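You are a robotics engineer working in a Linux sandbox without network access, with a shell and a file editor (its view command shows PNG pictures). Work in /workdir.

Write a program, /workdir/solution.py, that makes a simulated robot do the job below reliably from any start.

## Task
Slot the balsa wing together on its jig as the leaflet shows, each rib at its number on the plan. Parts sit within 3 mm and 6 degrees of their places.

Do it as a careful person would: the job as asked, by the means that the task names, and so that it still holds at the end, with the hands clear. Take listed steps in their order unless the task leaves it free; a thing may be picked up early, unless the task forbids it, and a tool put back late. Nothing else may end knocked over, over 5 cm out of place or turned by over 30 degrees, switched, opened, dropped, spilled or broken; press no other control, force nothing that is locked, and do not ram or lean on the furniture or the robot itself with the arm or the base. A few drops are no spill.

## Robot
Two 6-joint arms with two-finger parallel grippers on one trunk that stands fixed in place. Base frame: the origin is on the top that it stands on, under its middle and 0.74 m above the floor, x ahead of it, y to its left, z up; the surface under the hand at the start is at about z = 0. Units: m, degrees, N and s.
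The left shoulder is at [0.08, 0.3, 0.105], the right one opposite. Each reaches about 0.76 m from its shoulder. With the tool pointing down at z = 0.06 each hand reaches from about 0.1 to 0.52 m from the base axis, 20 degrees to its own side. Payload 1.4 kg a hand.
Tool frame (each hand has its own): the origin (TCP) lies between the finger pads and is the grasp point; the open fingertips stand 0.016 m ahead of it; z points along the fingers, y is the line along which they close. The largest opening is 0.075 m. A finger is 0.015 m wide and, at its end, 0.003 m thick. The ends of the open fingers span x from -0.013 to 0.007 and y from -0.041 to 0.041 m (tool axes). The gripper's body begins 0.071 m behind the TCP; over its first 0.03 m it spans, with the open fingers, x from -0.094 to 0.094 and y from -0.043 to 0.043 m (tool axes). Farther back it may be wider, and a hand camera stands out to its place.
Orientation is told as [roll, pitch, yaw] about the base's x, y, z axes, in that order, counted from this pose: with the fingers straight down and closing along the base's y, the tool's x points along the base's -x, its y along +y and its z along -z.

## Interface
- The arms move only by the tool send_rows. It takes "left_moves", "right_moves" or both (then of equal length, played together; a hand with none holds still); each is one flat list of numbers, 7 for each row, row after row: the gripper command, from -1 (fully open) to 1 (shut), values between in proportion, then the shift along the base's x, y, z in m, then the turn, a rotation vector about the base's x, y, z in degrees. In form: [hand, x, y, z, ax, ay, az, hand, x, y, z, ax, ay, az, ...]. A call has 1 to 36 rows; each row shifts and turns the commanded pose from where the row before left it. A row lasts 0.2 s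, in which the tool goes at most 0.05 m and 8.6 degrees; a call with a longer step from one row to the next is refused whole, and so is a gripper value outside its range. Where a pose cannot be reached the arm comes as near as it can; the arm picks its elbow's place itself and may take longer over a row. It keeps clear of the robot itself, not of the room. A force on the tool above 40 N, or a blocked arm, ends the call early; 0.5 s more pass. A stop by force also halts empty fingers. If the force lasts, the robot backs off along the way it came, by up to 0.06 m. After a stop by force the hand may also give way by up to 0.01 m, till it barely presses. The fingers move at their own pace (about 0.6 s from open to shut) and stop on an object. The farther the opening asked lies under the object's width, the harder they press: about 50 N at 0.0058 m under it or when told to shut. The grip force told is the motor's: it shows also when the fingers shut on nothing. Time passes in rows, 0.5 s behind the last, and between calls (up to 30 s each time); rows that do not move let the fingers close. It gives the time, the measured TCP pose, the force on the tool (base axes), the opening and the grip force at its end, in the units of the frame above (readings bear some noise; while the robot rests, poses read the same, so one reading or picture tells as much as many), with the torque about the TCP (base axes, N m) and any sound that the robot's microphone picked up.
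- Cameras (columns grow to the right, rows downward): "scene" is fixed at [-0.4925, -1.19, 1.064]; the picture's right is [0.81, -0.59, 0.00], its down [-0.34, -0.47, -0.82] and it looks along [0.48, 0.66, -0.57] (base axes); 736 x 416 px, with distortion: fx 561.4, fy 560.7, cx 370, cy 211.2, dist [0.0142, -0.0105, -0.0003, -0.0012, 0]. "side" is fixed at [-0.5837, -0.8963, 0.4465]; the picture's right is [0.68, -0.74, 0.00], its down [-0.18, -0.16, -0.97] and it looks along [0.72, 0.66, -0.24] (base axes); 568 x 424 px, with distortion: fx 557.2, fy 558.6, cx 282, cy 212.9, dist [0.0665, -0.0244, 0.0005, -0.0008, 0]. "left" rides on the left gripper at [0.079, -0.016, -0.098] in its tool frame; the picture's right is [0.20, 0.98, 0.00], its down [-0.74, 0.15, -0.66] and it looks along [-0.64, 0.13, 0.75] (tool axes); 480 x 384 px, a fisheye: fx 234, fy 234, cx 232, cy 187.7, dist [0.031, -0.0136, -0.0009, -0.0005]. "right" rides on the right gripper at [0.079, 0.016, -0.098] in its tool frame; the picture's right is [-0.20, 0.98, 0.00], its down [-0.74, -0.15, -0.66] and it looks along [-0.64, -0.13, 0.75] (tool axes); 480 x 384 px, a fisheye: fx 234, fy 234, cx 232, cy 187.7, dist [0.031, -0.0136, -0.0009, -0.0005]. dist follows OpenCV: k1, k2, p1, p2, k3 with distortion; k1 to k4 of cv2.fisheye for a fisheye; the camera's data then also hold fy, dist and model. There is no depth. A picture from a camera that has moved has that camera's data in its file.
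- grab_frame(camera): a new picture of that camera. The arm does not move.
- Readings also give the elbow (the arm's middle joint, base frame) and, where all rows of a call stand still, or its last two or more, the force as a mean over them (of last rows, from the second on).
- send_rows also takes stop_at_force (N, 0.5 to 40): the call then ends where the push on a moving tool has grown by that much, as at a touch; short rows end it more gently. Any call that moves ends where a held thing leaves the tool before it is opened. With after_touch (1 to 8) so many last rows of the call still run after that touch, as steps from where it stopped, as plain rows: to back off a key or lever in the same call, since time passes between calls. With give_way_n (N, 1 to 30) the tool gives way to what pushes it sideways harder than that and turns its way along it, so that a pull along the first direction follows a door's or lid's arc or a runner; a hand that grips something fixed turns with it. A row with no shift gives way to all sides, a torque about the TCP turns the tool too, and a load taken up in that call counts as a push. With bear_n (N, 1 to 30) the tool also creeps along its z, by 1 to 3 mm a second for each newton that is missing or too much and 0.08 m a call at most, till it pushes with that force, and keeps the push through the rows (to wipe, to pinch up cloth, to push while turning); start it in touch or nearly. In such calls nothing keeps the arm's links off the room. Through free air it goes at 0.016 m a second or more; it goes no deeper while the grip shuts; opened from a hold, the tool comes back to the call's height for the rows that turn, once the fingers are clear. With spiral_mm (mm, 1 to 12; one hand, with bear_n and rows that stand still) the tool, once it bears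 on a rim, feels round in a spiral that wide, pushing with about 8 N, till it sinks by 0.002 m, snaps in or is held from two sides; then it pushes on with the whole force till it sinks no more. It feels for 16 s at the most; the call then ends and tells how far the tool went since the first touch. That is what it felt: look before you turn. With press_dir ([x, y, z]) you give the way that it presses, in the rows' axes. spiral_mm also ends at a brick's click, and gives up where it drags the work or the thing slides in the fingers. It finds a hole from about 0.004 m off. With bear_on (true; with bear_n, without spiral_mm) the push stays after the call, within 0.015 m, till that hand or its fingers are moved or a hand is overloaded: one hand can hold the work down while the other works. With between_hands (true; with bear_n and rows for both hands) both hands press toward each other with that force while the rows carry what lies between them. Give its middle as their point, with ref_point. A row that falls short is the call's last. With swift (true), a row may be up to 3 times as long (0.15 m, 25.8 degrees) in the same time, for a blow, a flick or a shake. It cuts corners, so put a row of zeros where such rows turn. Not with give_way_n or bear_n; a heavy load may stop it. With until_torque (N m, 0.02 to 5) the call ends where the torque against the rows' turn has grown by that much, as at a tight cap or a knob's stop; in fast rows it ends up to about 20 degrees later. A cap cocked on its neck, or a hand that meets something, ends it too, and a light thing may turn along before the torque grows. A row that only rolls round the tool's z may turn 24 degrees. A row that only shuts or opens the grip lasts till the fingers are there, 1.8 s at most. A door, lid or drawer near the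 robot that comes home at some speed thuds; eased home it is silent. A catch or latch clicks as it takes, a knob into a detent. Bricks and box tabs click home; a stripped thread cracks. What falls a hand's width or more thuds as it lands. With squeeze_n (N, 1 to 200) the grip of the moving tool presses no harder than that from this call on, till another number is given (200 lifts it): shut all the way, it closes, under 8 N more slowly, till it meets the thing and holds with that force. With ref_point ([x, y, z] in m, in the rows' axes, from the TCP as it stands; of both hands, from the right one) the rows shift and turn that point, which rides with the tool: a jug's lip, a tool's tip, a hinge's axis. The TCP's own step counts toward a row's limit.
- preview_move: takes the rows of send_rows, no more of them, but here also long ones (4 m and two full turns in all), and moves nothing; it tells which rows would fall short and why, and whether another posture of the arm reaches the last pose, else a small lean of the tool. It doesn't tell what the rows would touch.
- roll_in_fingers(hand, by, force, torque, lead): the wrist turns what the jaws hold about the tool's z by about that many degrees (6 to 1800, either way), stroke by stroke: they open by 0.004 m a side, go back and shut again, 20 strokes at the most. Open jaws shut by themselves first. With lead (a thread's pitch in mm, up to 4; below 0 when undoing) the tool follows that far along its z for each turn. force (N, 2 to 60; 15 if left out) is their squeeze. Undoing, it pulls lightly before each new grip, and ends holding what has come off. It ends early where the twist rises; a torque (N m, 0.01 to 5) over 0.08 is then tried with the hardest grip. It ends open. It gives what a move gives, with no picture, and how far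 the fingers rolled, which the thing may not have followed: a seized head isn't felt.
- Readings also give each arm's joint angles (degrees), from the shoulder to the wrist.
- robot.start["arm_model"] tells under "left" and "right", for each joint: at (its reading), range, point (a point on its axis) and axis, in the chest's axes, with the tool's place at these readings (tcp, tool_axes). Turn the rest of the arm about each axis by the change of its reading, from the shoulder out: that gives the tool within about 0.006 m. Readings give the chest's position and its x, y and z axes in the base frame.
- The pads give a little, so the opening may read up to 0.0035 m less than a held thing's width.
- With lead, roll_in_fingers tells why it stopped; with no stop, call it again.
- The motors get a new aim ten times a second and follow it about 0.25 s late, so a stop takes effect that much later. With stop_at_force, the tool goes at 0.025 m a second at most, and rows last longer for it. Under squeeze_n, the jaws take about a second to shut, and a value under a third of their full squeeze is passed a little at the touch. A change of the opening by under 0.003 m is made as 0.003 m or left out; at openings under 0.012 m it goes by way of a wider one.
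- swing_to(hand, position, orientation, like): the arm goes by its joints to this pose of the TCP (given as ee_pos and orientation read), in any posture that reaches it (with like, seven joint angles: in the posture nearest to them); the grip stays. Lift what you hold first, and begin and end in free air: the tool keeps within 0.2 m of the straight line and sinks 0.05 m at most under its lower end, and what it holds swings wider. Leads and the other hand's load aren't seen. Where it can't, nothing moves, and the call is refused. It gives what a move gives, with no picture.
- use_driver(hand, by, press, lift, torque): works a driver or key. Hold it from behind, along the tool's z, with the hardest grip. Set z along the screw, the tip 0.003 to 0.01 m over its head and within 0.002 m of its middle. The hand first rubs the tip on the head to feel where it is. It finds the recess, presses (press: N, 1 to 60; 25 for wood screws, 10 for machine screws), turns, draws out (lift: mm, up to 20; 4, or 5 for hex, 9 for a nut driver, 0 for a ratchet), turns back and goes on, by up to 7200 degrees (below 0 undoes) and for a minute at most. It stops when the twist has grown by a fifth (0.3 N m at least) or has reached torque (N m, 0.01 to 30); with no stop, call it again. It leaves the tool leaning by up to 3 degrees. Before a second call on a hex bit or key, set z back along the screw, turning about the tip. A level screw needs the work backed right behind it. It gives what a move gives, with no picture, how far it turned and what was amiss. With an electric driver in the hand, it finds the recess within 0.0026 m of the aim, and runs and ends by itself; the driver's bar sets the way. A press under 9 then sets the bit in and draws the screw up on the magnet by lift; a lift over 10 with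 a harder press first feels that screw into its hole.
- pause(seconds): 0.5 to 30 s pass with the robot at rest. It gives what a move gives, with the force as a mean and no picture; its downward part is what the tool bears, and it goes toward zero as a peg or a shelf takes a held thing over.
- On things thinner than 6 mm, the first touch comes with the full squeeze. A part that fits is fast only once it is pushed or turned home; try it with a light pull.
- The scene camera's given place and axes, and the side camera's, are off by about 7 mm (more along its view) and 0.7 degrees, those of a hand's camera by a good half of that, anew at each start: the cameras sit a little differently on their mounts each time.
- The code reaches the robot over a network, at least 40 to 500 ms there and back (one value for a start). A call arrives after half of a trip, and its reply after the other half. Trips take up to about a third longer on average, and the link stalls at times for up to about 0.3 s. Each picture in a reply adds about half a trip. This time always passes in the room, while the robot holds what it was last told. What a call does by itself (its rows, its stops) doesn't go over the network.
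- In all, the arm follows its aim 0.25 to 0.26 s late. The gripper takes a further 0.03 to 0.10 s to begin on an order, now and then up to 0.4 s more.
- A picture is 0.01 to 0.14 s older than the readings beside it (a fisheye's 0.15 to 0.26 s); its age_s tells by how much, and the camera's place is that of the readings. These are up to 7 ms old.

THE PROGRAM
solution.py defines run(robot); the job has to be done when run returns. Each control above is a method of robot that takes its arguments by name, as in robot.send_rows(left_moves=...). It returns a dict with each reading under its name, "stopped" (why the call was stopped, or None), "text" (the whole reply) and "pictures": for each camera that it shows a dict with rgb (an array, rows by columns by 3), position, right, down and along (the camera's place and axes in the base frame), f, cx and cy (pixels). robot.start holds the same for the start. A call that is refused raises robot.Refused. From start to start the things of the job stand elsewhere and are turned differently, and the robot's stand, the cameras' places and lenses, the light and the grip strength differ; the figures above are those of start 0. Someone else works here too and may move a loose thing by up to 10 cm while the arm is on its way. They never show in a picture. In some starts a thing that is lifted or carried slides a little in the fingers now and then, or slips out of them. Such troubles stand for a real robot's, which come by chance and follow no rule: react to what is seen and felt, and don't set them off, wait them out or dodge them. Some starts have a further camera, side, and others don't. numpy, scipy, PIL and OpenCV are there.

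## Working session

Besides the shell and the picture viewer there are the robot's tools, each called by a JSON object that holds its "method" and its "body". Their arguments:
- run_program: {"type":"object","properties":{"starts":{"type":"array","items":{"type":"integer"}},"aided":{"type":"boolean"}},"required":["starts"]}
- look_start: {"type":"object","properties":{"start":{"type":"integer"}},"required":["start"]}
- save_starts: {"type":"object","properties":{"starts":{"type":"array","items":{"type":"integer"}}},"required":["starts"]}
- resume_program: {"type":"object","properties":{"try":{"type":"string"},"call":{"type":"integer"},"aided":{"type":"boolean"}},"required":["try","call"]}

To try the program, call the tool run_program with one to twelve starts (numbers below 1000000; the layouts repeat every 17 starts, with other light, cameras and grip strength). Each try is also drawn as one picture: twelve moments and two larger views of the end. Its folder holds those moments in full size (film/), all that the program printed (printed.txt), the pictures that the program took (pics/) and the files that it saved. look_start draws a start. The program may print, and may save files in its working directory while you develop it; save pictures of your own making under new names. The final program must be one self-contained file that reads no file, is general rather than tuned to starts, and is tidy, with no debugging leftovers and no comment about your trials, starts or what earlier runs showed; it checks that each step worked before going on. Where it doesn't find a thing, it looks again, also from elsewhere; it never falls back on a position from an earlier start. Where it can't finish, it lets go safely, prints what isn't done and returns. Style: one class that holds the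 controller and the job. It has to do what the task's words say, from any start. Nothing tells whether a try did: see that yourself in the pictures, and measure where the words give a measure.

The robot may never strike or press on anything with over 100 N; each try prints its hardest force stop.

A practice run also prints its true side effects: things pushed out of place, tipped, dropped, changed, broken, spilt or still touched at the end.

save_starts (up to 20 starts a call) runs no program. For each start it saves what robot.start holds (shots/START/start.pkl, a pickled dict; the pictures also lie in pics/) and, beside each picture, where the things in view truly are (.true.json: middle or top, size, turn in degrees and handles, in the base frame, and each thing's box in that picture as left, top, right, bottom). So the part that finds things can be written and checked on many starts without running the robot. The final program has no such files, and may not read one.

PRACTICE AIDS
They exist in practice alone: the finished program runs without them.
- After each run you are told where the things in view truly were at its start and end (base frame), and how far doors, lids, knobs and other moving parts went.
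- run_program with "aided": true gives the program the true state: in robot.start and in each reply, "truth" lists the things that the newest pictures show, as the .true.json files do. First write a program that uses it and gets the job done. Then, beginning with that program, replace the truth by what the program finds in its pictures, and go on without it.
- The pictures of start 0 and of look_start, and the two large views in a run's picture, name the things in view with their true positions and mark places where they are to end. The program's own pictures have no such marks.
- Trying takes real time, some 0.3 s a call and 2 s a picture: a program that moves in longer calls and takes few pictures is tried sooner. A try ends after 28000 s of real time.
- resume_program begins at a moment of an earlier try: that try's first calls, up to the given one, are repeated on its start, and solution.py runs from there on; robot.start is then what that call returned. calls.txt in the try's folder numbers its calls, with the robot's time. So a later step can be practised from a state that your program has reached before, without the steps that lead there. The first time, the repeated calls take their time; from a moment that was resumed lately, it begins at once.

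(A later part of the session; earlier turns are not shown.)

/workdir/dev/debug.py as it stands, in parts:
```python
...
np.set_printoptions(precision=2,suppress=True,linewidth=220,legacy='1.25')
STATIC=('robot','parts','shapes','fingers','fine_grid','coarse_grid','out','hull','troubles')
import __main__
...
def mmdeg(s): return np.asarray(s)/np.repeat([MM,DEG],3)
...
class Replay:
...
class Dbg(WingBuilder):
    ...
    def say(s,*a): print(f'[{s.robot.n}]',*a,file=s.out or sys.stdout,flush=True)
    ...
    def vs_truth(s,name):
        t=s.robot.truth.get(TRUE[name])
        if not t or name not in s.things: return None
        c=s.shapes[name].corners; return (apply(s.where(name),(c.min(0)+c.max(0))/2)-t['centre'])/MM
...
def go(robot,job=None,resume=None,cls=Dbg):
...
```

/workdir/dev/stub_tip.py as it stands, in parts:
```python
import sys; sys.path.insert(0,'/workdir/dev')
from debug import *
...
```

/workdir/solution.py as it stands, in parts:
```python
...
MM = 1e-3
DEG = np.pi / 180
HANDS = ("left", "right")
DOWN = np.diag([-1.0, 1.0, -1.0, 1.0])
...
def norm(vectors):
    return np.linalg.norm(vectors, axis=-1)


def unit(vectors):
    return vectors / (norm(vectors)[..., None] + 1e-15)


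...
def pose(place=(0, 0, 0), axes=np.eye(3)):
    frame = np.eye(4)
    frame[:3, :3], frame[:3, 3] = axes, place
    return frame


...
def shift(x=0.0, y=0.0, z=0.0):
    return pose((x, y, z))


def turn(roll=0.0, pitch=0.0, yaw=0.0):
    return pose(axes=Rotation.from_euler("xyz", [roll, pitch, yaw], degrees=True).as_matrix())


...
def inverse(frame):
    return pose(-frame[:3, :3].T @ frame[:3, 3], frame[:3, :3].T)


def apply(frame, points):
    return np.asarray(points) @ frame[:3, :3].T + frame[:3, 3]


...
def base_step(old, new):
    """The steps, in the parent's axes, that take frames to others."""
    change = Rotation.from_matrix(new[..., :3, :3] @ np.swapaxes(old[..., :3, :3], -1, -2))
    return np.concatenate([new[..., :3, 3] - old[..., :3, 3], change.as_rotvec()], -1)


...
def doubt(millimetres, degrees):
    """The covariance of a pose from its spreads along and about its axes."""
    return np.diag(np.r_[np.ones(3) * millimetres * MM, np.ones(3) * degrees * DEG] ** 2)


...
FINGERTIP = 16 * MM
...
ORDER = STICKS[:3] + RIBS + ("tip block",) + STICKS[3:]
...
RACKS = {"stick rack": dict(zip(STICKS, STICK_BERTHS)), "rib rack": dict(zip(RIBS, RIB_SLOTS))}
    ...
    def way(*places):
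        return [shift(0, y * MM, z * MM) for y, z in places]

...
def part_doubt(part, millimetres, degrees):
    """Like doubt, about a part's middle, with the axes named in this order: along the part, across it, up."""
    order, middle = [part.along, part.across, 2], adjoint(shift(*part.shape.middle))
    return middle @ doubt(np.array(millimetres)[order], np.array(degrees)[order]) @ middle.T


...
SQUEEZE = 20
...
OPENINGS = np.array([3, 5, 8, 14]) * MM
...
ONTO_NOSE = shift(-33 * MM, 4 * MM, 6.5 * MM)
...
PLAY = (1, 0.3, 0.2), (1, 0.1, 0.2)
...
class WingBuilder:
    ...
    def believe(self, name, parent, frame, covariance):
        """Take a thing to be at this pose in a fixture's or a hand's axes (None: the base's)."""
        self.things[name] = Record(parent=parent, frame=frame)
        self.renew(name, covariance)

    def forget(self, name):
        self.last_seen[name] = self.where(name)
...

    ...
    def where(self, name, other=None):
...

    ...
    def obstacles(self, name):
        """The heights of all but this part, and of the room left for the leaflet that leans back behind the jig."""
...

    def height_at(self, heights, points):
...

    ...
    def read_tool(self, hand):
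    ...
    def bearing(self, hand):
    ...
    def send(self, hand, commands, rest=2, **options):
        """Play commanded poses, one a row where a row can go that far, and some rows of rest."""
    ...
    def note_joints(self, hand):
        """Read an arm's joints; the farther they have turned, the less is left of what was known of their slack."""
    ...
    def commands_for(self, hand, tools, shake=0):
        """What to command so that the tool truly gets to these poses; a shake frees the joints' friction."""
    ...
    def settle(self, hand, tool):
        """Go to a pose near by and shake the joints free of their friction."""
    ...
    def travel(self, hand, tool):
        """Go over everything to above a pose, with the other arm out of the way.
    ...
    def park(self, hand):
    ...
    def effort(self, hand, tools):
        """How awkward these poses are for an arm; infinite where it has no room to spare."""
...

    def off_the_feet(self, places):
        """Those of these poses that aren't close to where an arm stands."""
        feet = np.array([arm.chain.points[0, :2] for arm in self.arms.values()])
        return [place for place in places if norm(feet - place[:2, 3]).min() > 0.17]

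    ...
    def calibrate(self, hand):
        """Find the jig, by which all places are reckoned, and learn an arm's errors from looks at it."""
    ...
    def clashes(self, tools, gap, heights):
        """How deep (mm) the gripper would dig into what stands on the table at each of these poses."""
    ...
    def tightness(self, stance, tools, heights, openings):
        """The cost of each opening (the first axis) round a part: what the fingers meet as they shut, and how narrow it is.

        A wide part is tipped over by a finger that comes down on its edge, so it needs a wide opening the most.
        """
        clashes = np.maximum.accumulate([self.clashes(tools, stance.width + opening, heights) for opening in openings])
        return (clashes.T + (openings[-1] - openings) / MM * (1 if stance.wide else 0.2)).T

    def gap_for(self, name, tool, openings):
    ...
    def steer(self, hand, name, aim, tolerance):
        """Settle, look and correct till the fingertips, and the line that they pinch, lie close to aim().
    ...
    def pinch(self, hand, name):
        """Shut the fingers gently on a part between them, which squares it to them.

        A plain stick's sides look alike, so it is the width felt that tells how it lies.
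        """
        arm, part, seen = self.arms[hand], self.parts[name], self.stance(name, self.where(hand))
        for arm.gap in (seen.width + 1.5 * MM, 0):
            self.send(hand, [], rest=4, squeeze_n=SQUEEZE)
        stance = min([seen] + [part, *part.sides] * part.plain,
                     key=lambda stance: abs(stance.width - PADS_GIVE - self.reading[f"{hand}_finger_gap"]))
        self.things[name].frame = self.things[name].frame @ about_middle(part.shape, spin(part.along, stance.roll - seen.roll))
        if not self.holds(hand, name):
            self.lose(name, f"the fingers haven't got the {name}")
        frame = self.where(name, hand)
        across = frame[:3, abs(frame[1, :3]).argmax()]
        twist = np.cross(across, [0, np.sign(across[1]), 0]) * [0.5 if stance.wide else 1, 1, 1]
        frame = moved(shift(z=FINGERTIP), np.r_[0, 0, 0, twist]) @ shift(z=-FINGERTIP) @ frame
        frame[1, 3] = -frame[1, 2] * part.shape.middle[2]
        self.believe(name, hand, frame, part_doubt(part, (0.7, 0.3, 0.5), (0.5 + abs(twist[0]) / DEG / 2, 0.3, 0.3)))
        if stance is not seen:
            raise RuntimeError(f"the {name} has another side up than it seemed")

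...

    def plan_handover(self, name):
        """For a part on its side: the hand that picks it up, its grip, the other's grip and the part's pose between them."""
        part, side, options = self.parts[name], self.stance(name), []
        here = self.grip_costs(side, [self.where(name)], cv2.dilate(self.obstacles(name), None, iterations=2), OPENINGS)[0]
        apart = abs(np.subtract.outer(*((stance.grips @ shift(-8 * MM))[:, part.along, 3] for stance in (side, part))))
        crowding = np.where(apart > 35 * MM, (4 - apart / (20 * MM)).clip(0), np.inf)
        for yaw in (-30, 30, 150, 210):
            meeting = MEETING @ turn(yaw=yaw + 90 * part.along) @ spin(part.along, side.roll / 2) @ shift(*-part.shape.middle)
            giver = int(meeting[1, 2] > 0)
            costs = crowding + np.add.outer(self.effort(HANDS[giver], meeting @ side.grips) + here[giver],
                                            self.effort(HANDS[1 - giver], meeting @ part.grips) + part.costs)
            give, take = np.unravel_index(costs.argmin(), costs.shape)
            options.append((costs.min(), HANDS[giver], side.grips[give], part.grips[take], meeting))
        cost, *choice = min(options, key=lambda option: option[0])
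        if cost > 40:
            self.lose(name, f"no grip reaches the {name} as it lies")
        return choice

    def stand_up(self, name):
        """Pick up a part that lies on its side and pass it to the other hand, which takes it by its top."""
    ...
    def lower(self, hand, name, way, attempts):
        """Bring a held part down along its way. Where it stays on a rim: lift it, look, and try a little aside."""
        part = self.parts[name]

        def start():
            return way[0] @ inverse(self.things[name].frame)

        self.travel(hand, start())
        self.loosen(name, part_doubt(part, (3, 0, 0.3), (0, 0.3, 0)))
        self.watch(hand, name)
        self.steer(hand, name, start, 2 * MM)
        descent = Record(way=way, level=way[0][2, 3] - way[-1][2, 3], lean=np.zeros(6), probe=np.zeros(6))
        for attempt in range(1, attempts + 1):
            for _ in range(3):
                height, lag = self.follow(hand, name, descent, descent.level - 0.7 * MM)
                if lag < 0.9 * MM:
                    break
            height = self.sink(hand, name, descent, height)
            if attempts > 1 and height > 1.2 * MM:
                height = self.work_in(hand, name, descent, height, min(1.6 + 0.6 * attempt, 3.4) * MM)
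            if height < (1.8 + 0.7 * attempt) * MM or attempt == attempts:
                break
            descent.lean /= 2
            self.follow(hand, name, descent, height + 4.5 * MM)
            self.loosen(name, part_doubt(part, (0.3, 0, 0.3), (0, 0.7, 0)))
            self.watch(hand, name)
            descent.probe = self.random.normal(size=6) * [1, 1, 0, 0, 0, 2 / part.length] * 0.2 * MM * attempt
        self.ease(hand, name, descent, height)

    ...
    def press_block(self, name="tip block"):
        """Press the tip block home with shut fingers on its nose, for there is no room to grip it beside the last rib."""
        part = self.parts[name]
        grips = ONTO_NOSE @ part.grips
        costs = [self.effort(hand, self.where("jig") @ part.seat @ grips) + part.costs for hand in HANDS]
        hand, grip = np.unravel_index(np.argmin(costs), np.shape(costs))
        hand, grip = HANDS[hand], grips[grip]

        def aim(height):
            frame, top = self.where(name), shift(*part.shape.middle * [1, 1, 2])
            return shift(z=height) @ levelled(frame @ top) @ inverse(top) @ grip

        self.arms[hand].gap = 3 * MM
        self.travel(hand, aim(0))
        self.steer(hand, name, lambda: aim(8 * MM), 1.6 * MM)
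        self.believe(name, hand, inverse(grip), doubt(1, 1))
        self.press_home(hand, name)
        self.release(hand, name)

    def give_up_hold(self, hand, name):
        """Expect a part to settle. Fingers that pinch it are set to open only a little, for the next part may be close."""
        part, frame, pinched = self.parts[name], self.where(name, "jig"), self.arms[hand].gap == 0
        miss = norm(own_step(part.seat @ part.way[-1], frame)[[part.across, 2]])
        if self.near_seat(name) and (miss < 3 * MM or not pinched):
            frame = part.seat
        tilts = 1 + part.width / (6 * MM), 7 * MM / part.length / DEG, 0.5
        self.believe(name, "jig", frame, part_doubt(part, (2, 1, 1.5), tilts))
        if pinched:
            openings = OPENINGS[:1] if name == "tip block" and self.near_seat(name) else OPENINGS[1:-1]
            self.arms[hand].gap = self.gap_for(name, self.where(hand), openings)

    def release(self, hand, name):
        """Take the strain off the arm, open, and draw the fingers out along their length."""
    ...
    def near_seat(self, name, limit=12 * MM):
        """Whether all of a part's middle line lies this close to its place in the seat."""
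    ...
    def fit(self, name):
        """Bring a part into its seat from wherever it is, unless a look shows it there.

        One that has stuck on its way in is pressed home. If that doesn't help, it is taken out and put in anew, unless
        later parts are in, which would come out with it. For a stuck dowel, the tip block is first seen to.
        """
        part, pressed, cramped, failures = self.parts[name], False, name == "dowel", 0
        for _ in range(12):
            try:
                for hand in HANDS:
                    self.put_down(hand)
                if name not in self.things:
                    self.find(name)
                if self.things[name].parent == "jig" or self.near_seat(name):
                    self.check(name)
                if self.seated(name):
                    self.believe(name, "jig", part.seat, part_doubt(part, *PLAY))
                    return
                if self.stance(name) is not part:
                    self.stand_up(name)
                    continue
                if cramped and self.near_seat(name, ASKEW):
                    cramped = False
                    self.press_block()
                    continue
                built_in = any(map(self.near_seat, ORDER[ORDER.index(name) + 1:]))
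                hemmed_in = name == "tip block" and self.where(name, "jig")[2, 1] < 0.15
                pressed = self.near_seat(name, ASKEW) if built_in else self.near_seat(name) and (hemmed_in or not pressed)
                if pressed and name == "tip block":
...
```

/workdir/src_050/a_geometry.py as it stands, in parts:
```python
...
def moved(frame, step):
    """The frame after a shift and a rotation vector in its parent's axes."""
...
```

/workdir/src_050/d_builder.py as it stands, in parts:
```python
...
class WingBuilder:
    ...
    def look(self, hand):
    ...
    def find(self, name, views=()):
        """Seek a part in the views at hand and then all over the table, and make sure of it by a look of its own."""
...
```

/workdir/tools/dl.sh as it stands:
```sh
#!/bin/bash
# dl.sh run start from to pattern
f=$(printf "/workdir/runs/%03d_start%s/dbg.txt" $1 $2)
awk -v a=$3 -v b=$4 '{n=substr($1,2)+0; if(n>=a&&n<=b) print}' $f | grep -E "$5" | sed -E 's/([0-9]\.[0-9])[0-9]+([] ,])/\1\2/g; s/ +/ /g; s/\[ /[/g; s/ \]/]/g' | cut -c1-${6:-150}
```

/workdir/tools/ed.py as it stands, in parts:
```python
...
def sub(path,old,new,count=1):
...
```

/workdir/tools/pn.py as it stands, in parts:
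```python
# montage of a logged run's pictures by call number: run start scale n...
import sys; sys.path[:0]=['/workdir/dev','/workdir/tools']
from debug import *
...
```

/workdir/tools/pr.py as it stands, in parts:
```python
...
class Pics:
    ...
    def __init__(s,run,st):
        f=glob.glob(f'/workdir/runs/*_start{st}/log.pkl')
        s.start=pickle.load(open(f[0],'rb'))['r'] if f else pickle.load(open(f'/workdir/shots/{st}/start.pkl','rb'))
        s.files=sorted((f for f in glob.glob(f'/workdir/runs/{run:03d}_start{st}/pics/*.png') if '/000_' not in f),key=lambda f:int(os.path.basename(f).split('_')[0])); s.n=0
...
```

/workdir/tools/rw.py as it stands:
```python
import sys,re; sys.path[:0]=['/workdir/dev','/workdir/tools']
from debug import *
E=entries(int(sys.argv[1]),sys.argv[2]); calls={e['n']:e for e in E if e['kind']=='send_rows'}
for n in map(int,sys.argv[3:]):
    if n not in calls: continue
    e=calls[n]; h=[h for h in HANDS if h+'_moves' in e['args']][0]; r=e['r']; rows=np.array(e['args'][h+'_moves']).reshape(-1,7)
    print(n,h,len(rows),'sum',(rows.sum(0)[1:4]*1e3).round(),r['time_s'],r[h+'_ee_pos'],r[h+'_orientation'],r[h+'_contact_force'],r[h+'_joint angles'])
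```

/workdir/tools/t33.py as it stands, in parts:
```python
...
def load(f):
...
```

View /workdir/v/m.png

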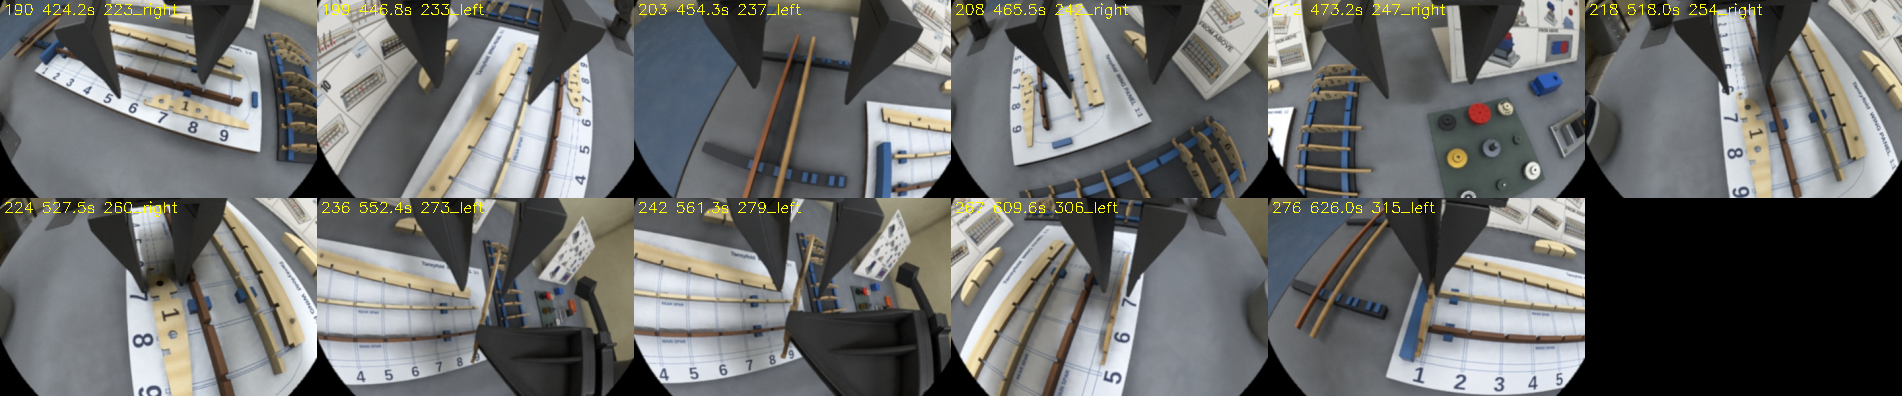

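```bash
cd /workdir && tools/dl.sh 21 142 215 241 "steer|down|lowered|held" 170; python tools/rw.py 21 142 $(seq 230 240) | cut -c1-130; cat > /tmp/rs2.py <<'E'
import re,glob,numpy as np
R=[]
for f in sorted(glob.glob('/workdir/runs/0[234][012]_start*/dbg.txt')):
    on=False
    for l in open(f):
        if 'plan ' in l: on='plan rib' in l and not l.strip().endswith('None'); D=[]; nm=l.split()[3:5]; rest=l[l.find('(array'):].strip()
        if on and ' down ' in l: D.append(l)
        if on and D and ' look ' in l:
            v=[[float(x) for x in re.findall(r'-?\d+\.?\d*',d[d.index('down'):])] for d in D]
            R.append((f[14:26],nm,rest,len(D),v[-2][3],v[-2][-1],v[-1])); on=False
A=np.array([r[-1] for r in R if len(r[-1])==11]); print(len(A)); np.set_printoptions(precision=1,suppress=True)
print('level step(6) lean(3) force'); print(A.mean(0)); print(A.std(0)); print(A.min(0)); print(A.max(0))
print(np.bincount([r[3] for r in R])); print(np.percentile([r[4] for r in R],[0,10,50,90,100]),np.percentile([r[5] for r in R],[0,10,50,90,100]))
E
python /tmp/rs2.py; sed -n '172,190p' runs/050_start703/calls.txt | tr '\n' ';'
```

```text
[217] steer [0.4 -0.6 -0.5 0.0 0.2 0.0] aim [-0.1 0.1 0. 0. -0.2 -0.0] trim [1.8 -0.0 1.0 0.0 0.0 -0.2] 0.0
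[220] steer [-0.1 -0.5 0.1 0.0 -0.1 -0.0] aim [0.0 -0.0 0.3 0.0 -0.4 -0.1] trim [2. 0.3 0.8 0. 0.1 -0.3] 0.7
[226] held [-0.2 0.0 -0.0 0.5 -0.0 -0.]
[229] steer [0.4 0.7 -0.8 -0.0 0.0 -0.0] aim [0.0 0.0 0.0 0.0 0.4 0.0] trim [1.3 -0.0 1.4 -0.0 0.0 -0.2] -0.5
[230] down 7.3 [-0.0 0.1 7.2 -0.1 -0.1 -0.0] lean [0.0 -0.0 0.0] -0.7
[231] down 4.0 [0.1 -0.2 2.9 -0.1 -0.1 -0.0] lean [-0.0 0.0 0.0] -0.8
[232] down -0.3 [-0.5 -0.7 0.4 -0.1 -0.0 0.1] lean [0.2 0.4 0.0] 1.0
[233] down -2.8 [-0.3 -1. -0.2 -0.1 -0.1 0.1] lean [0.4 0.9 -0.0] 3.5
[234] down -3.5 [-0.4 -1.1 -0.4 -0.0 -0.1 0.0] lean [0.6 1.5 -0.0] 6.5
[234] lowered -0.4 probe [0. 0. 0.] part [1.1 -0.3 -0.4 0.1 -0.0 0.0] in hand [-0.1 0.1 -0.1 0.9 -0.0 -0.0]
[235] down -0.9 [-0. -0. 0.0 -0.3 -0.0 0.0] lean [0.6 1.5 -0.0] 4.5
230 right 6 sum [-0. -1.  0.] 486.6 [0.2376, -0.0226, 0.0458] [0.6, -0.3, 88.4] [-0.1, -2.8, -0.7] [60.6, 23.0, 0.0, 94.9, 62.1, 8
231 right 6 sum [-0. -0. -3.] 488.4 [0.2377, -0.023, 0.0415] [0.6, -0.3, 88.4] [1.4, 2.6, -0.8] [60.6, 23.2, 0.0, 95.7, 61.1, 89.4
232 right 6 sum [-0.  0. -4.] 490.3 [0.237, -0.0235, 0.039] [0.7, -0.3, 88.6] [-0.5, 0.7, 1.0] [60.6, 23.2, 0.0, 96.2, 60.6, 89.3,
233 right 6 sum [ 0.  0. -2.] 492.2 [0.2372, -0.0237, 0.0383] [0.6, -0.3, 88.6] [-0.6, -2.8, 3.5] [60.6, 23.2, 0.0, 96.3, 60.5, 89
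234 right 6 sum [ 0.  1. -1.] 494.1 [0.2372, -0.0238, 0.0381] [0.6, -0.4, 88.5] [-1.1, -0.9, 6.5] [60.6, 23.2, 0.0, 96.5, 60.3, 89
235 right 6 sum [0. 1. 3.] 495.9 [0.2376, -0.0227, 0.0386] [0.7, -0.1, 88.5] [0.9, 0.9, 4.5] [60.6, 23.6, 0.0, 95.8, 60.8, 89.3, -
236 right 1 sum [-1. -2.  1.] 496.8 [0.2376, -0.023, 0.0388] [0.7, -0.2, 88.5] [-1.4, -1.0, 0.7] [60.6, 23.4, 0.0, 95.9, 60.8, 89.
237 right 3 sum [0. 0. 0.] 498.3 [0.2376, -0.0231, 0.0387] [0.7, -0.2, 88.5] [-0.9, 0.3, 2.0] [60.6, 23.5, 0.0, 96.0, 60.8, 89.3, 
238 right 4 sum [ 1. -0. 20.] 499.8 [0.2386, -0.0226, 0.0561] [0.7, -0.1, 88.4] [-0.3, 0.3, -2.2] [60.5, 22.8, 0.0, 92.8, 64.6, 89
239 right 1 sum [ 1.  0. 13.] 500.7 [0.2403, -0.0208, 0.0694] [0.6, -0.4, 88.3] [-0.3, 0.2, -1.8] [60.4, 22.5, 0.0, 90.1, 67.3, 89
240 right 14 sum [-12.  33.  19.] 504.5 [0.2265, 0.0121, 0.0916] [0.5, -0.6, 29.2] [-2.9, -3.3, 0.2] [58.3, 26.1, 0.0, 79.9, 73.3,
114
level step(6) lean(3) force
[-1.1  0.1  0.4 -0.1  0.  -0.   0.   0.1  0.4  0.   1.4]
[0.4 0.5 0.8 0.5 0.3 0.1 0.1 0.6 1.1 0.1 1.9]
[-2.5 -1.2 -1.6 -1.3 -0.8 -0.4 -0.3 -1.9 -2.5 -0.3 -1.4]
[1.  1.8 2.5 2.2 1.  0.4 0.2 2.  2.5 0.4 8.6]
[ 0  0  0  0  0 10 46 42 15  1]
[-2.  -1.2 -0.7 -0.2  1.5] [-0.8  4.1  6.2  9.3 11.9]
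172 394.4 s send_rows;173 397.6 s send_rows;174 397.6 s grab_frame;175 399.7 s send_rows;176 402.6 s send_rows;177 402.7 s grab_frame;178 405.0 s send_rows;179 406.8 s send_rows;180 408.6 s send_rows;181 410.3 s send_rows;182 412.1 s send_rows;183 413.9 s send_rows;184 415.7 s send_rows;185 416.5 s send_rows;186 418.1 s send_rows;187 419.6 s send_rows;188 420.4 s send_rows;189 424.2 s send_rows;190 424.2 s grab_frame;
```

```bash
cd /workdir && cat > /tmp/e8.py <<'E'
import sys; sys.path.insert(0,'/workdir/tools')
from ed import *
sub(D,'''        A plain stick's sides look alike, so it is the width felt that tells how it lies.
        """
        arm, part, seen = self.arms[hand], self.parts[name], self.stance(name, self.where(hand))
        for arm.gap in (seen.width + 1.5 * MM, 0):
            self.send(hand, [], rest=4, squeeze_n=SQUEEZE)
''','''        The first touch on a thin part can jolt the arm to a stop, so the order may have to be repeated. A plain stick's
        sides look alike, so it is the width felt that tells how it lies.
        """
        arm, part, seen = self.arms[hand], self.parts[name], self.stance(name, self.where(hand))
        for arm.gap in (seen.width + 1.5 * MM, 0):
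            try:
                self.send(hand, [], rest=4, squeeze_n=SQUEEZE)
            except RuntimeError as trouble:
                print(trouble)
                self.send(hand, [], rest=4, squeeze_n=SQUEEZE)
''')
sub(D,'''            openings = OPENINGS[:1] if name == "tip block" and self.near_seat(name) else OPENINGS[1:-1]
            self.arms[hand].gap = self.gap_for(name, self.where(hand), openings)
''','''            narrow = OPENINGS[:1] if name == "tip block" else OPENINGS[1:-1]
            self.arms[hand].gap = self.gap_for(name, self.where(hand), narrow if self.near_seat(name) else OPENINGS[1:])
''')
sub(D,'''"""Expect a part to settle. Fingers that pinch it are set to open only a little, for the next part may be close."""''',
'''"""Expect a part to settle. Fingers that pinch it are set to open; at its seat, where room is scarce, just a little."""''')
sub(D,'''        A wide part is tipped over by a finger that comes down on its edge, so it needs a wide opening the most.
''','''        A wide part is tipped over by a finger that comes down on its edge, so it needs a wide opening the most. For the
        others, a narrow one has the best chance where all seem to clash.
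''')
sub(D,'''        return (clashes.T + (openings[-1] - openings) / MM * (1 if stance.wide else 0.2)).T
''','''        return (clashes.T + (openings[-1] - openings) / MM * (1 if stance.wide else 0.2 - clashes.T.clip(max=10) / 30)).T
''')
sub(D,'''    def plan_handover(self, name):
''','''    def way_out(self, name):
        """The place where a part is gripped, and the shift into free room that it needs if the fingers can't get round it."""
        part, stance, frame, heights = self.parts[name], self.stance(name), self.where(name), self.obstacles(name)
        tools, spine = frame @ stance.grips, apply(frame, part.spine)
        spine = spine[norm(spine - tools[stance.costs.argmin(), :3, 3]).argsort()[:5]]
        across, shifts = unit(np.cross(frame[:3, part.along], [0, 0, 1])), np.arange(-45, 46) * MM
        walls = shifts[(self.height_at(heights, spine + shifts[:, None, None] * across) > spine[:, 2] + 2 * MM).any(1)]
        middle = (walls[walls > 0].min(initial=shifts[-1]) + walls[walls < 0].max(initial=shifts[0])) / 2
        hindrance = (self.clashes(tools, stance.width + OPENINGS[2], heights) + stance.costs).min()
        self.say('way out', name, round(middle / MM, 1), round(hindrance, 1), 'roll', round(np.arcsin(frame[2, part.across]) / DEG), across, self.vs_truth(name))
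        return spine[0], across * middle * (hindrance > 4)

    def pull_free(self, name, place, way):
        """Bear on a part with shut fingers at this place, and draw it along that way."""
        tools = np.array([pose(place) @ turn(0, pitch, yaw) @ DOWN @ shift(z=-FINGERTIP)
                          for pitch, yaw in product((0, -20, 20), range(0, 360, 15))])
        skew = norm(tools[:, :2, 2]) + abs(tools[:, :3, 0] @ unit(way))
        hand, tool = self.handiest(tools, 3 * skew + self.clashes(tools, OPENINGS[0], self.obstacles(name)))
        on_part = apply(self.where(None, name), place)
        self.arms[hand].gap = OPENINGS[0]
        self.travel(hand, tool)
        self.steer(hand, name, lambda: pose(apply(self.where(name), on_part) - place + [0, 0, 18 * MM]) @ tool, 2 * MM)
        start = tool = self.where(hand)
        for _ in range(40):
            tool = pose(2.5 * MM * (unit(way) if self.bearing(hand) > 3.5 else DOWN[:3, 2])) @ tool
            self.send(hand, self.commands_for(hand, [tool] * 4, np.linspace(0.6, 0, 4)), rest=0)
            self.say('   pull', mmdeg(base_step(start, tool))[:3], mmdeg(base_step(start, self.where(hand))), self.reading[hand + '_contact_force'])
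            if base_step(start, self.where(hand))[:3] @ unit(way) > norm(way) + MM:
                break
        self.believe(name, hand, self.where(None, hand) @ pose(way) @ self.where(name), doubt(1, 1))
        self.release(hand, name)

    def plan_handover(self, name):
''')
sub(D,'''    def off_the_feet(self, places):
''','''    def handiest(self, tools, costs):
        """The hand and the one of these poses for which effort and cost come to the least."""
        costs = [self.effort(hand, tools) + costs for hand in HANDS]
        hand, index = np.unravel_index(np.argmin(costs), np.shape(costs))
        return HANDS[hand], tools[index]

    def off_the_feet(self, places):
''')
sub(D,'''        part = self.parts[name]
        grips = ONTO_NOSE @ part.grips
        costs = [self.effort(hand, self.where("jig") @ part.seat @ grips) + part.costs for hand in HANDS]
        hand, grip = np.unravel_index(np.argmin(costs), np.shape(costs))
        hand, grip = HANDS[hand], grips[grip]
''','''        part, seat = self.parts[name], self.where("jig") @ self.parts[name].seat
        hand, tool = self.handiest(seat @ ONTO_NOSE @ part.grips, part.costs)
        grip = inverse(seat) @ tool
''')
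sub(D,'''        self.arms[hand].gap = 3 * MM
''','''        self.arms[hand].gap = OPENINGS[0]
''')
sub(D,'''        part, pressed, cramped, failures = self.parts[name], False, name == "dowel", 0
        for _ in range(12):''','''        part, pressed, pulls, cramped, failures = self.parts[name], False, 0, name == "dowel", 0
        for _ in range(15):''')
sub(D,'''                if self.stance(name) is not part:
                    self.stand_up(name)
''','''                place, way = self.way_out(name)
                if failures > pulls and norm(way) > 2 * MM and not self.near_seat(name):
                    pulls += 1
                    self.pull_free(name, place, way)
                    continue
                if self.stance(name) is not part:
                    self.stand_up(name)
''')
E
python /tmp/e8.py && ./mkfinal; cat > dev/stub_pull.py <<'E'
import sys; sys.path.insert(0,'/workdir/dev')
from debug import *
def run(robot):
    names={t['name']:t for t in robot.start['truth']}
    t=robot.start['time_s']
    st,n=min(((710,484),(700,358),(700,469)),key=lambda c:abs(float(open(f'/workdir/runs/050_start{c[0]}/calls.txt').read().splitlines()[c[1]-1].split()[1])-t))
    twin,lost={710:(608,'rib 2'),700:(615,'rib 6')}[st]
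    first=pickle.load(open(f'/workdir/shots/{st}/start.pkl','rb'))
    class P:
        start=first; Refused=robot.Refused
        def __getattr__(s,k): return getattr(robot,k)
    R=Replay(42,twin); k=min(k for k in R.snaps if len(R.snaps[k]['things'])>=22); old=R.snaps[k]['things']
    def job(b):
        b.reading=b.robot.pause(seconds=0.5)
        for h in HANDS: b.arms[h].command=b.read_tool(h); b.note_joints(h)
        for h in HANDS: b.park(h)
        for h in HANDS:
            b.calibrate(h)
            for name in ORDER[:ORDER.index(lost)]: b.believe(name,'jig',b.parts[name].seat,part_doubt(b.parts[name],*PLAY))
        for name in (*RACKS,*ORDER[ORDER.index(lost):]):
            o=old[name]
            if o.parent: b.believe(name,o.parent,o.frame,part_doubt(b.parts[name],*PLAY))
            else: b.believe(name,None,b.where('jig')@inverse(old['jig'].frame)@o.frame,doubt((2,2,.2),(.05,.05,.7)))
        b.forget(lost)
        find=b.find
        def once(*a):
            b.find=find; raise RuntimeError('lost')
        b.find=once
        b.fit(lost)
    go(P(),job)
E
cp dev/stub_pull.py solution.py; sed -n '484p' runs/050_start710/calls.txt; sed -n '358p;469p' runs/050_start700/calls.txt
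```

```text
1899 lines; longest 127
484 1262.4 s grab_frame
358 855.3 s grab_frame
469 1269.0 s grab_frame
```

{"method": "save_starts", "body": {"starts": [700,710]}}

```text
shots/700: start.pkl, pics/000_scene.true.json, pics/000_right.true.json, pics/000_left.true.json, pics/000_side.true.json
shots/710: start.pkl, pics/000_scene.true.json, pics/000_right.true.json, pics/000_left.true.json, pics/000_side.true.json
```

{"method": "resume_program", "body": {"try": "050_start700", "call": 358, "aided": true}}

```text
start 700: the program ran to its end; ended at 913 s after 15 calls; force stops 0; side effects: none; picture: runs/052_start700/film.png
truly, at the start (base frame, m): number one rib middle [0.388, -0.329, 0.018], turned 180.0 degrees; number two rib middle [0.289, -0.326, 0.018], turned -180.0 degrees; number three rib middle [0.454, -0.324, 0.018], turned 180.0 degrees; number four rib middle [0.223, -0.322, 0.018], turned -180.0 degrees; number five rib middle [0.355, -0.32, 0.018], turned -180.0 degrees; number six rib middle [0.487, -0.317, 0.018], turned -180.0 degrees; number seven rib middle [0.256, -0.315, 0.018], turned -180.0 degrees; number eight rib middle [0.421, -0.313, 0.018], turned -180.0 degrees; number nine rib middle [0.322, -0.311, 0.018], turned -180.0 degrees; main spar middle [0.381, 0.222, 0.019], turned 0.0 degrees; rear spar middle [0.381, 0.254, 0.018], turned 0.0 degrees; trailing edge strip middle [0.38, 0.372, 0.016], turned 6.0 degrees; leading edge dowel middle [0.383, 0.286, 0.016], turned 0.0 degrees; top spar middle [0.383, 0.32, 0.016], turned 0.0 degrees; wing tip block middle [0.452, -0.12, 0.008], turned 4.0 degrees; black gear middle [0.343, -0.51, 0.019], turned -90.0 degrees
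truly, at the end (base frame, m): number one rib middle [0.305, 0.15, 0.024], turned -90.0 degrees; number two rib middle [0.302, 0.11, 0.024], turned -90.0 degrees; number three rib middle [0.3, 0.07, 0.024], turned -90.0 degrees; number four rib middle [0.298, 0.03, 0.024], turned -90.0 degrees; number five rib middle [0.296, -0.01, 0.024], turned -90.0 degrees; number six rib middle [0.426, -0.31, 0.024], turned -179.0 degrees; number seven rib middle [0.256, -0.315, 0.018], turned -180.0 degrees; number eight rib middle [0.42, -0.313, 0.018], turned 180.0 degrees; number nine rib middle [0.322, -0.311, 0.018], turned -180.0 degrees; main spar middle [0.271, -0.013, 0.019], turned -90.0 degrees; rear spar middle [0.317, -0.013, 0.018], turned -90.0 degrees; trailing edge strip middle [0.365, -0.007, 0.016], turned -90.0 degrees; leading edge dowel middle [0.383, 0.286, 0.016], turned 0.0 degrees; top spar middle [0.383, 0.32, 0.016], turned 0.0 degrees; wing tip block middle [0.452, -0.12, 0.008], turned 4.0 degrees; ball bearing middle [0.233, -0.51, 0.017], turned -90.0 degrees
EXC RuntimeError("the jig isn't to be seen")
calls 15 sim 912.1 cpu 36 wall 62
```

```bash
cd /workdir; tools/dl.sh 51 700 0 999 "state|TROUBLE|plan|lowered|way out|pull|Error|File" 150 | head -90
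```

```text
awk: fatal: cannot open file `/workdir/runs/051_start700/dbg.txt' for reading: No such file or directory
```

```bash
cd /workdir && python - <<'E'
p='dev/stub_pull.py'; s=open(p).read()
s=s.replace('''        for h in HANDS:
            b.calibrate(h)
            for name in ORDER[:ORDER.index(lost)]: b.believe(name,'jig',b.parts[name].seat,part_doubt(b.parts[name],*PLAY))
''','''        RACKS['jig']={name:b.parts[name].seat for name in ORDER[:ORDER.index(lost)]}
        believe=b.believe; b.believe=lambda n,p,f,c: believe(n,p,f,c*(n!='jig'))
        for h in HANDS: b.calibrate(h)
        del RACKS['jig'], b.believe
''').replace("b.find=find; raise","del b.find; raise")
open(p,'w').write(s)
p='dev/debug.py'; s=open(p).read(); s=s.replace("'hull','troubles')","'hull','troubles','believe','find')"); open(p,'w').write(s)
E
cp dev/stub_pull.py solution.py
```

```text
(no output)
```

{"method": "resume_program", "body": {"try": "050_start700", "call": 358, "aided": true}}

```text
start 700: the program ran to its end; ended at 1867 s after 330 calls; force stops 0; side effects: none; picture: runs/053_start700/film.png
truly, at the start (base frame, m): number one rib middle [0.388, -0.329, 0.018], turned 180.0 degrees; number two rib middle [0.289, -0.326, 0.018], turned -180.0 degrees; number three rib middle [0.454, -0.324, 0.018], turned 180.0 degrees; number four rib middle [0.223, -0.322, 0.018], turned -180.0 degrees; number five rib middle [0.355, -0.32, 0.018], turned -180.0 degrees; number six rib middle [0.487, -0.317, 0.018], turned -180.0 degrees; number seven rib middle [0.256, -0.315, 0.018], turned -180.0 degrees; number eight rib middle [0.421, -0.313, 0.018], turned -180.0 degrees; number nine rib middle [0.322, -0.311, 0.018], turned -180.0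 degrees; main spar middle [0.381, 0.222, 0.019], turned 0.0 degrees; rear spar middle [0.381, 0.254, 0.018], turned 0.0 degrees; trailing edge strip middle [0.38, 0.372, 0.016], turned 6.0 degrees; leading edge dowel middle [0.383, 0.286, 0.016], turned 0.0 degrees; top spar middle [0.383, 0.32, 0.016], turned 0.0 degrees; wing tip block middle [0.452, -0.12, 0.008], turned 4.0 degrees; black gear middle [0.343, -0.51, 0.019], turned -90.0 degrees
truly, at the end (base frame, m): number one rib middle [0.305, 0.15, 0.024], turned -90.0 degrees; number two rib middle [0.302, 0.11, 0.024], turned -90.0 degrees; number three rib middle [0.3, 0.07, 0.024], turned -90.0 degrees; number four rib middle [0.298, 0.03, 0.024], turned -90.0 degrees; number five rib middle [0.295, -0.01, 0.024], turned -90.0 degrees; number six rib middle [0.294, -0.05, 0.024], turned -90.0 degrees; number seven rib middle [0.256, -0.315, 0.018], turned -180.0 degrees; number eight rib middle [0.421, -0.313, 0.018], turned -180.0 degrees; number nine rib middle [0.322, -0.311, 0.018], turned -180.0 degrees; main spar middle [0.271, -0.014, 0.019], turned -90.0 degrees; rear spar middle [0.317, -0.014, 0.018], turned -90.0 degrees; trailing edge strip middle [0.365, -0.007, 0.016], turned -90.0 degrees; leading edge dowel middle [0.383, 0.286, 0.016], turned 0.0 degrees; top spar middle [0.383, 0.32, 0.016], turned 0.0 degrees; wing tip block middle [0.452, -0.12, 0.008], turned 4.0 degrees; ball bearing middle [0.233, -0.51, 0.017], turned -90.0 degrees
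lost
the rib 6 isn't where it was
the rib 6 isn't where it was
the rib 6 isn't where it was
the rib 6 isn't where it was
the rib 6 isn't where it was
calls 330 sim 1866.7 cpu 349 wall 892
```

```bash
cd /workdir; tools/dl.sh 53 700 0 999 "state|TROUBLE|plan|lowered|way out|pull|Error|File" 150 | head -90
```

```text
[22] TROUBLE lost
[66] state rib 6 [161.4 -281.6 0.3 -19.4 -21.9 89.] 376.2 164.7 truth (array([132.7, -259.5 , 0.]), -179.0, 33, [0.0, 0.0])
[66] way out rib 6 20.5 11.0 roll -26 [1. 0.0 -0.] [15.2 -3.3 -0.3]
[70] TROUBLE the rib 6 isn't where it was
[94] state rib 6 [161.3 -281.8 1.0 -23.7 -24.8 88.3] 375.5 165.7 truth (array([132.7, -259.5 , 0.]), -179.0, 33, [0.0, 0.0])
[94] way out rib 6 21.0 11.5 roll -31 [1. 0.0 -0.] [14.4 -3.3 -0.4]
[99] TROUBLE the rib 6 isn't where it was
[123] state rib 6 [161.2 -281.5 1.2 -23.5 -24.9 88.3] 375.2 165.7 truth (array([132.7, -259.5 , 0.]), -179.0, 33, [0.0, 0.0])
[123] way out rib 6 21.0 11.1 roll -31 [1. 0.0 -0.] [14.2 -3.1 -0.1]
[128] TROUBLE the rib 6 isn't where it was
[152] state rib 6 [161.0 -282.9 1.6 -23.5 -24.6 88.4] 376.4 165.4 truth (array([132.7, -259.5 , 0.]), -179.0, 33, [0.0, 0.0])
[152] way out rib 6 21.0 10.7 roll -31 [1. 0.0 -0.] [14.1 -4.4 0.1]
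[156] TROUBLE the rib 6 isn't where it was
[180] state rib 6 [161.3 -281.7 1.0 -23.6 -24.4 88.4] 375.5 165.5 truth (array([132.7, -259.5 , 0.]), -179.0, 33, [0.0, 0.0])
[180] way out rib 6 21.0 11.3 roll -31 [1. 0.0 -0.] [14.4 -3.2 -0.4]
[185] pull [0. 0. -2.5] [-0.5 -0.1 -1.7 0.0 0.1 0.0] [-3.7, 0.9, -0.7]
[186] pull [0. 0. -5.] [-0.8 -0.5 -4.9 0.0 0.1 -0.0] [1.5, -0.1, 0.4]
[187] pull [0. 0. -7.5] [-0.2 -0.4 -7.0 0.0 0.1 -0.0] [2.6, -0.4, 0.7]
[188] pull [0. 0. -10.] [-0.3 -0.0 -9.9 0.0 0.1 -0.0] [-3.9, 0.5, -0.2]
[189] pull [0. 0. -12.5] [-0.4 0.3 -12.0 0.0 0.1 -0.0] [-0.1, 0.7, -0.2]
[190] pull [0. 0. -15.] [0.6 -0.0 -14.5 0.0 -0.2 -0.0] [-3.0, 1.2, 0.4]
[191] pull [0. 0. -17.5] [-0.1 0.2 -17.5 0.0 -0.2 -0.0] [-1.4, 0.4, -0.2]
[192] pull [0. 0. -20.] [0.8 -0.1 -19.7 0.0 -0.3 -0.0] [-4.3, 0.4, -0.6]
[193] pull [0. 0. -22.5] [0.4 -0.2 -22.8 0.1 -0.3 -0.1] [1.1, 0.4, 0.7]
[194] pull [0. 0. -25.] [0.5 0.1 -23.6 0.0 -0.5 -0.1] [-1.4, 0.2, 4.6]
[195] pull [2.5 0.1 -25.] [0.9 0.2 -23.6 0.2 0.0 -0.0] [-3.5, 0.7, 2.8]
[196] pull [2.5 0.1 -27.5] [0.8 0.5 -24.1 0.4 -0.0 0.0] [-2.4, -1.4, 7.9]
[197] pull [4.9 0.2 -27.5] [1.0 0.6 -23.8 0.5 0.4 0.0] [-2.4, -0.6, 7.4]
[198] pull [7.4 0.3 -27.5] [1.2 0.7 -23.8 0.4 0.9 0.1] [-2.0, -1.2, 7.9]
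[199] pull [9.9 0.4 -27.5] [1.5 0.9 -23.6 0.3 1.4 0.2] [1.8, -1.7, 9.6]
[200] pull [12.4 0.6 -27.5] [2.0 1.3 -23.8 0.4 1.9 0.3] [0.6, -1.4, 8.8]
[201] pull [14.9 0.7 -27.5] [2.4 1.3 -24.0 0.3 2.3 0.5] [-0.5, -2.0, 9.1]
[202] pull [17.4 0.8 -27.5] [3.5 1.7 -23.7 0.3 2.5 0.6] [-5.3, -1.8, 6.8]
[203] pull [19.9 0.9 -27.5] [6.1 1.9 -23.5 0.4 2.8 0.5] [-5.4, 0.9, 4.6]
[204] pull [22.4 1.1 -27.5] [8.0 2.2 -23.9 0.5 2.8 0.6] [-4.0, -1.5, 7.6]
[205] pull [24.9 1.2 -27.5] [9.7 2.5 -23.7 0.5 3.0 0.7] [-0.4, -0.9, 8.6]
[206] pull [27.4 1.3 -27.5] [11.2 2.6 -23.7 0.4 3.2 0.8] [-6.1, 0.6, 6.4]
[207] pull [29.9 1.4 -27.5] [15.1 3.4 -23.8 0.4 2.9 0.7] [-6.4, -0.4, 5.8]
[208] pull [32.4 1.6 -27.5] [18.0 3.3 -23.6 0.5 2.9 0.8] [-6.3, 0.0, 5.2]
[209] pull [34.9 1.7 -27.5] [20.9 3.4 -23.6 0.5 2.9 0.9] [-7.4, -0.9, 6.1]
[210] pull [37.4 1.8 -27.5] [21.9 3.2 -23.5 0.6 3.1 0.8] [-6.3, 0.2, 6.0]
[216] TROUBLE the rib 6 isn't where it was
[240] state rib 6 [193.6 -236.4 2.5 65.5 -75.4 -75.0] 414.5 224.9 truth (array([156.7, -256.5 , -9.]), 178.0, 90, [0.0, 0.0])
[240] way out rib 6 -12.5 4.0 roll 90 [-0.9 0.1 0.] [14.0 -2.5 -0.5]
[297] state rib 6 [-33.9 -16.3 -0.3 -0.5 0.1 -90.3] 150.9 167.5 truth (array([-56.2, -38.5 , 0.]), 180.0, 0, [0.0, 0.0])
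[297] way out rib 6 7.0 0.0 roll 0 [-1. -0.0 0.] [6.9 -9.8 -0.2]
[297] plan rib 6 left grip 3 fetch [0 0] 1.2 direct 1.2 None
[323] lowered -0.1 probe [0. 0. 0.] part [-0.2 -0.1 -0.1 -0.1 -0.1 -0.0] in hand [-0.2 0.1 0.7 0.4 -0.0 0.1]
[330] state rib 6 [0.1 -0.3 -0.7 1.2 -0.3 0.2] 1.2 0.6 truth (array([0.7, 0.5 , 0.]), -90.0, 0, [0.0, 0.0])
[330] state rib 6 [0.1 -0.3 -0.7 1.2 -0.3 0.2] 1.2 0.6 truth (array([0.7, 0.5 , 0.]), -90.0, 0, [0.0, 0.0])
```

```bash
cd /workdir && tools/dl.sh 53 700 66 70 "look|shows|steer|cand" 200 | tail -7; tools/dl.sh 53 700 181 184 "look|shows|steer" 200;  tools/dl.sh 53 700 211 216 "look|shows|steer" 200; python tools/pn.py 53 700 1.33 70 184 216; grep -n "def bare_spots" -A22 src/c_vision.py
```

```text
[66] look r rira:40/642 ri:54/79 ji:71/55 ri6:24/74! ri7:61/91 ri8:23/65! ri9:54/80 tibl:46/17
[66] cand rib 6 9.5 [448. -335. 11.] 94 0.3 158 1 1333 1.0
[66] cand rib 6 15.2 [448. -335. 12.] 93 0.3 161 1 1367 0.95
[70] look r rira:46/600 ri:55/76 ji:56/65 ri6:20/71! ri7:60/99 ri8:9/32! ri9:56/107
[70] shows rib 6 17 19 73 21 1879
[70] shows rib 6 17 20 72 20 1875
[70] shows rib 6 16 16 73 19 1873
[184] look r rira:44/604 ri:51/46 ji:64/21 ri6:25/72! ri7:58/111 ri8:12/37! ri9:58/109
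[184] shows rib 6 24 21 71 14 1687
[184] steer [-0.0 -0.1 -1.1 -0.0 0.1 0.1] aim [0. 0. 0. 0. 0. 0.] trim [0.0 0.4 0.6 -0.0 -0.0 -0.0] -1.6
[216] look r rira:50/428 ri:77/77 ji:80/168 masp:59/28 resp:67/7! tred:45/19 ri6:3/106! ri7:56/73 ri8:43/91s8! ri9:58/85 tibl:63/79
[216] shows rib 6 3 3 107 70 1236
[216] shows rib 6 3 3 107 71 1240
[216] shows rib 6 3 3 106 71 1240
313:def bare_spots(view, drawing, name):
314-    """For each pixel at which a part is drawn: whether the picture shows no wood there, or mostly the wrong wood."""
315-    wooden = drawing.light[..., 0].clip(None, drawing.ceiling[0]) > 2 * drawing.light[..., 2]
316-    drawn = (covered(drawing, [name]) > 0.7) & wooden & view.clear
317-    wrong = other_wood(view, drawing.placed[name][0])[drawn].sum() > 0.6 * drawn.sum()
318-    return ~grown((view.traits[..., 0] > 0.5) | (view.light.max(2) < 2), 1)[drawn] | wrong
319-
320-
321-def fit_wood(views, shape, frame, covariance, ground):
322-    """Shift and turn a shape till it lies, in all views, within wood that nothing else explains, and not below the ground."""
323-    random, step, scatter = np.random.default_rng(0), np.zeros(6), np.eye(6)
324-    points, root = random.permutation(shape.samples["point"])[:200], np.linalg.cholesky(covariance)
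325-    maps = [cv2.GaussianBlur(np.where(view.clear & ~view.explained, 2 * view.traits[..., 0] - 1, -0.2), (0, 0), 1.5)
326-            for view in views]
327-    for _ in range(14):
328-        tries = random.multivariate_normal(step, scatter, 200)
329-        steps = (tries @ root.T)[:, None]
330-        clouds = apply(frame, points + steps[..., :3] + np.cross(steps[..., 3:], points))
331-        scores = sum(lookup(wood, project(view.lens, apply(inverse(view.camera), clouds))).mean(1)
332-                     for wood, view in zip(maps, views))
333-        sunk = (ground(clouds) - clouds[..., 2] - MM).clip(0).mean(1) / (2 * MM)
334-        best = tries[np.argsort(0.01 * norm(tries) ** 2 + sunk - scores)[:30]]
335-        step, scatter = best.mean(0), (best - step).T @ (best - step) / len(best)
```

View /workdir/v/m.png

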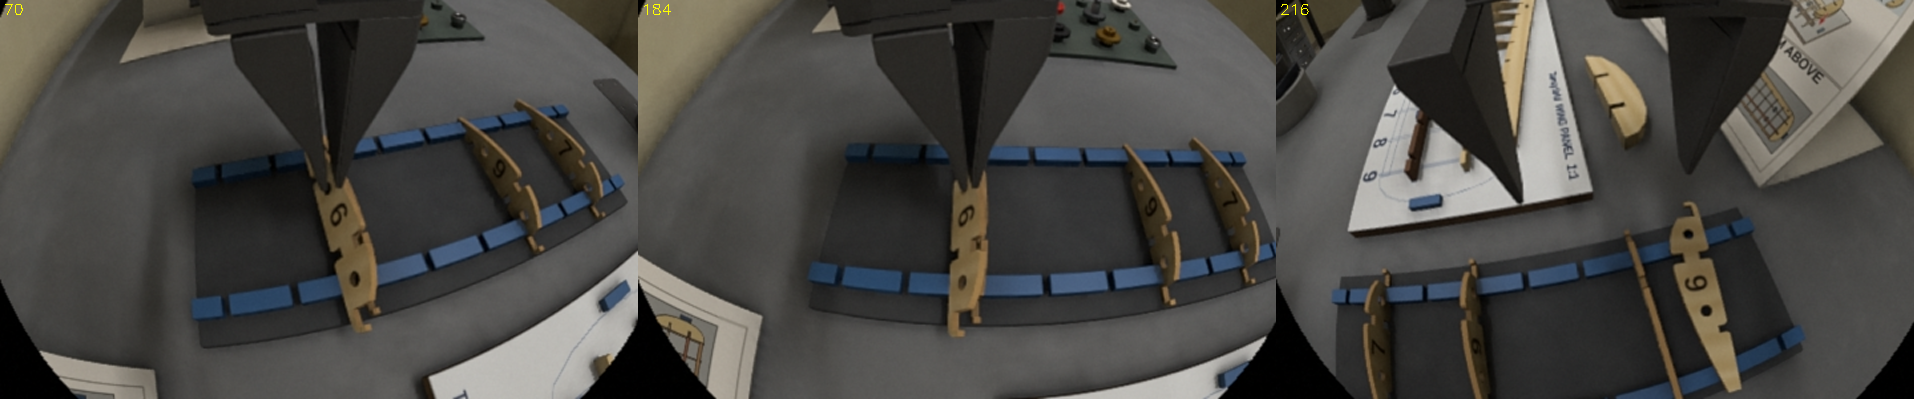

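```bash
cd /workdir && cat > /tmp/e9.py <<'E'
import sys; sys.path.insert(0,'/workdir/tools')
from ed import *
sub(D,'''        on_part = apply(self.where(None, name), place)
        self.arms[hand].gap = OPENINGS[0]
        self.travel(hand, tool)
        self.steer(hand, name, lambda: pose(apply(self.where(name), on_part) - place + [0, 0, 18 * MM]) @ tool, 2 * MM)
        start = tool = self.where(hand)
''','''        self.arms[hand].gap, start = OPENINGS[0], shift(z=20 * MM) @ tool
        self.travel(hand, start)
        self.settle(hand, start)
        self.look(hand)
        tool = moved(start, base_step(self.where(hand), start))
''')
sub(D,"> norm(way) + MM:","> norm(way) + 2.5 * MM:")
E
python /tmp/e9.py && ./mkfinal
```

```text
1899 lines; longest 127
```

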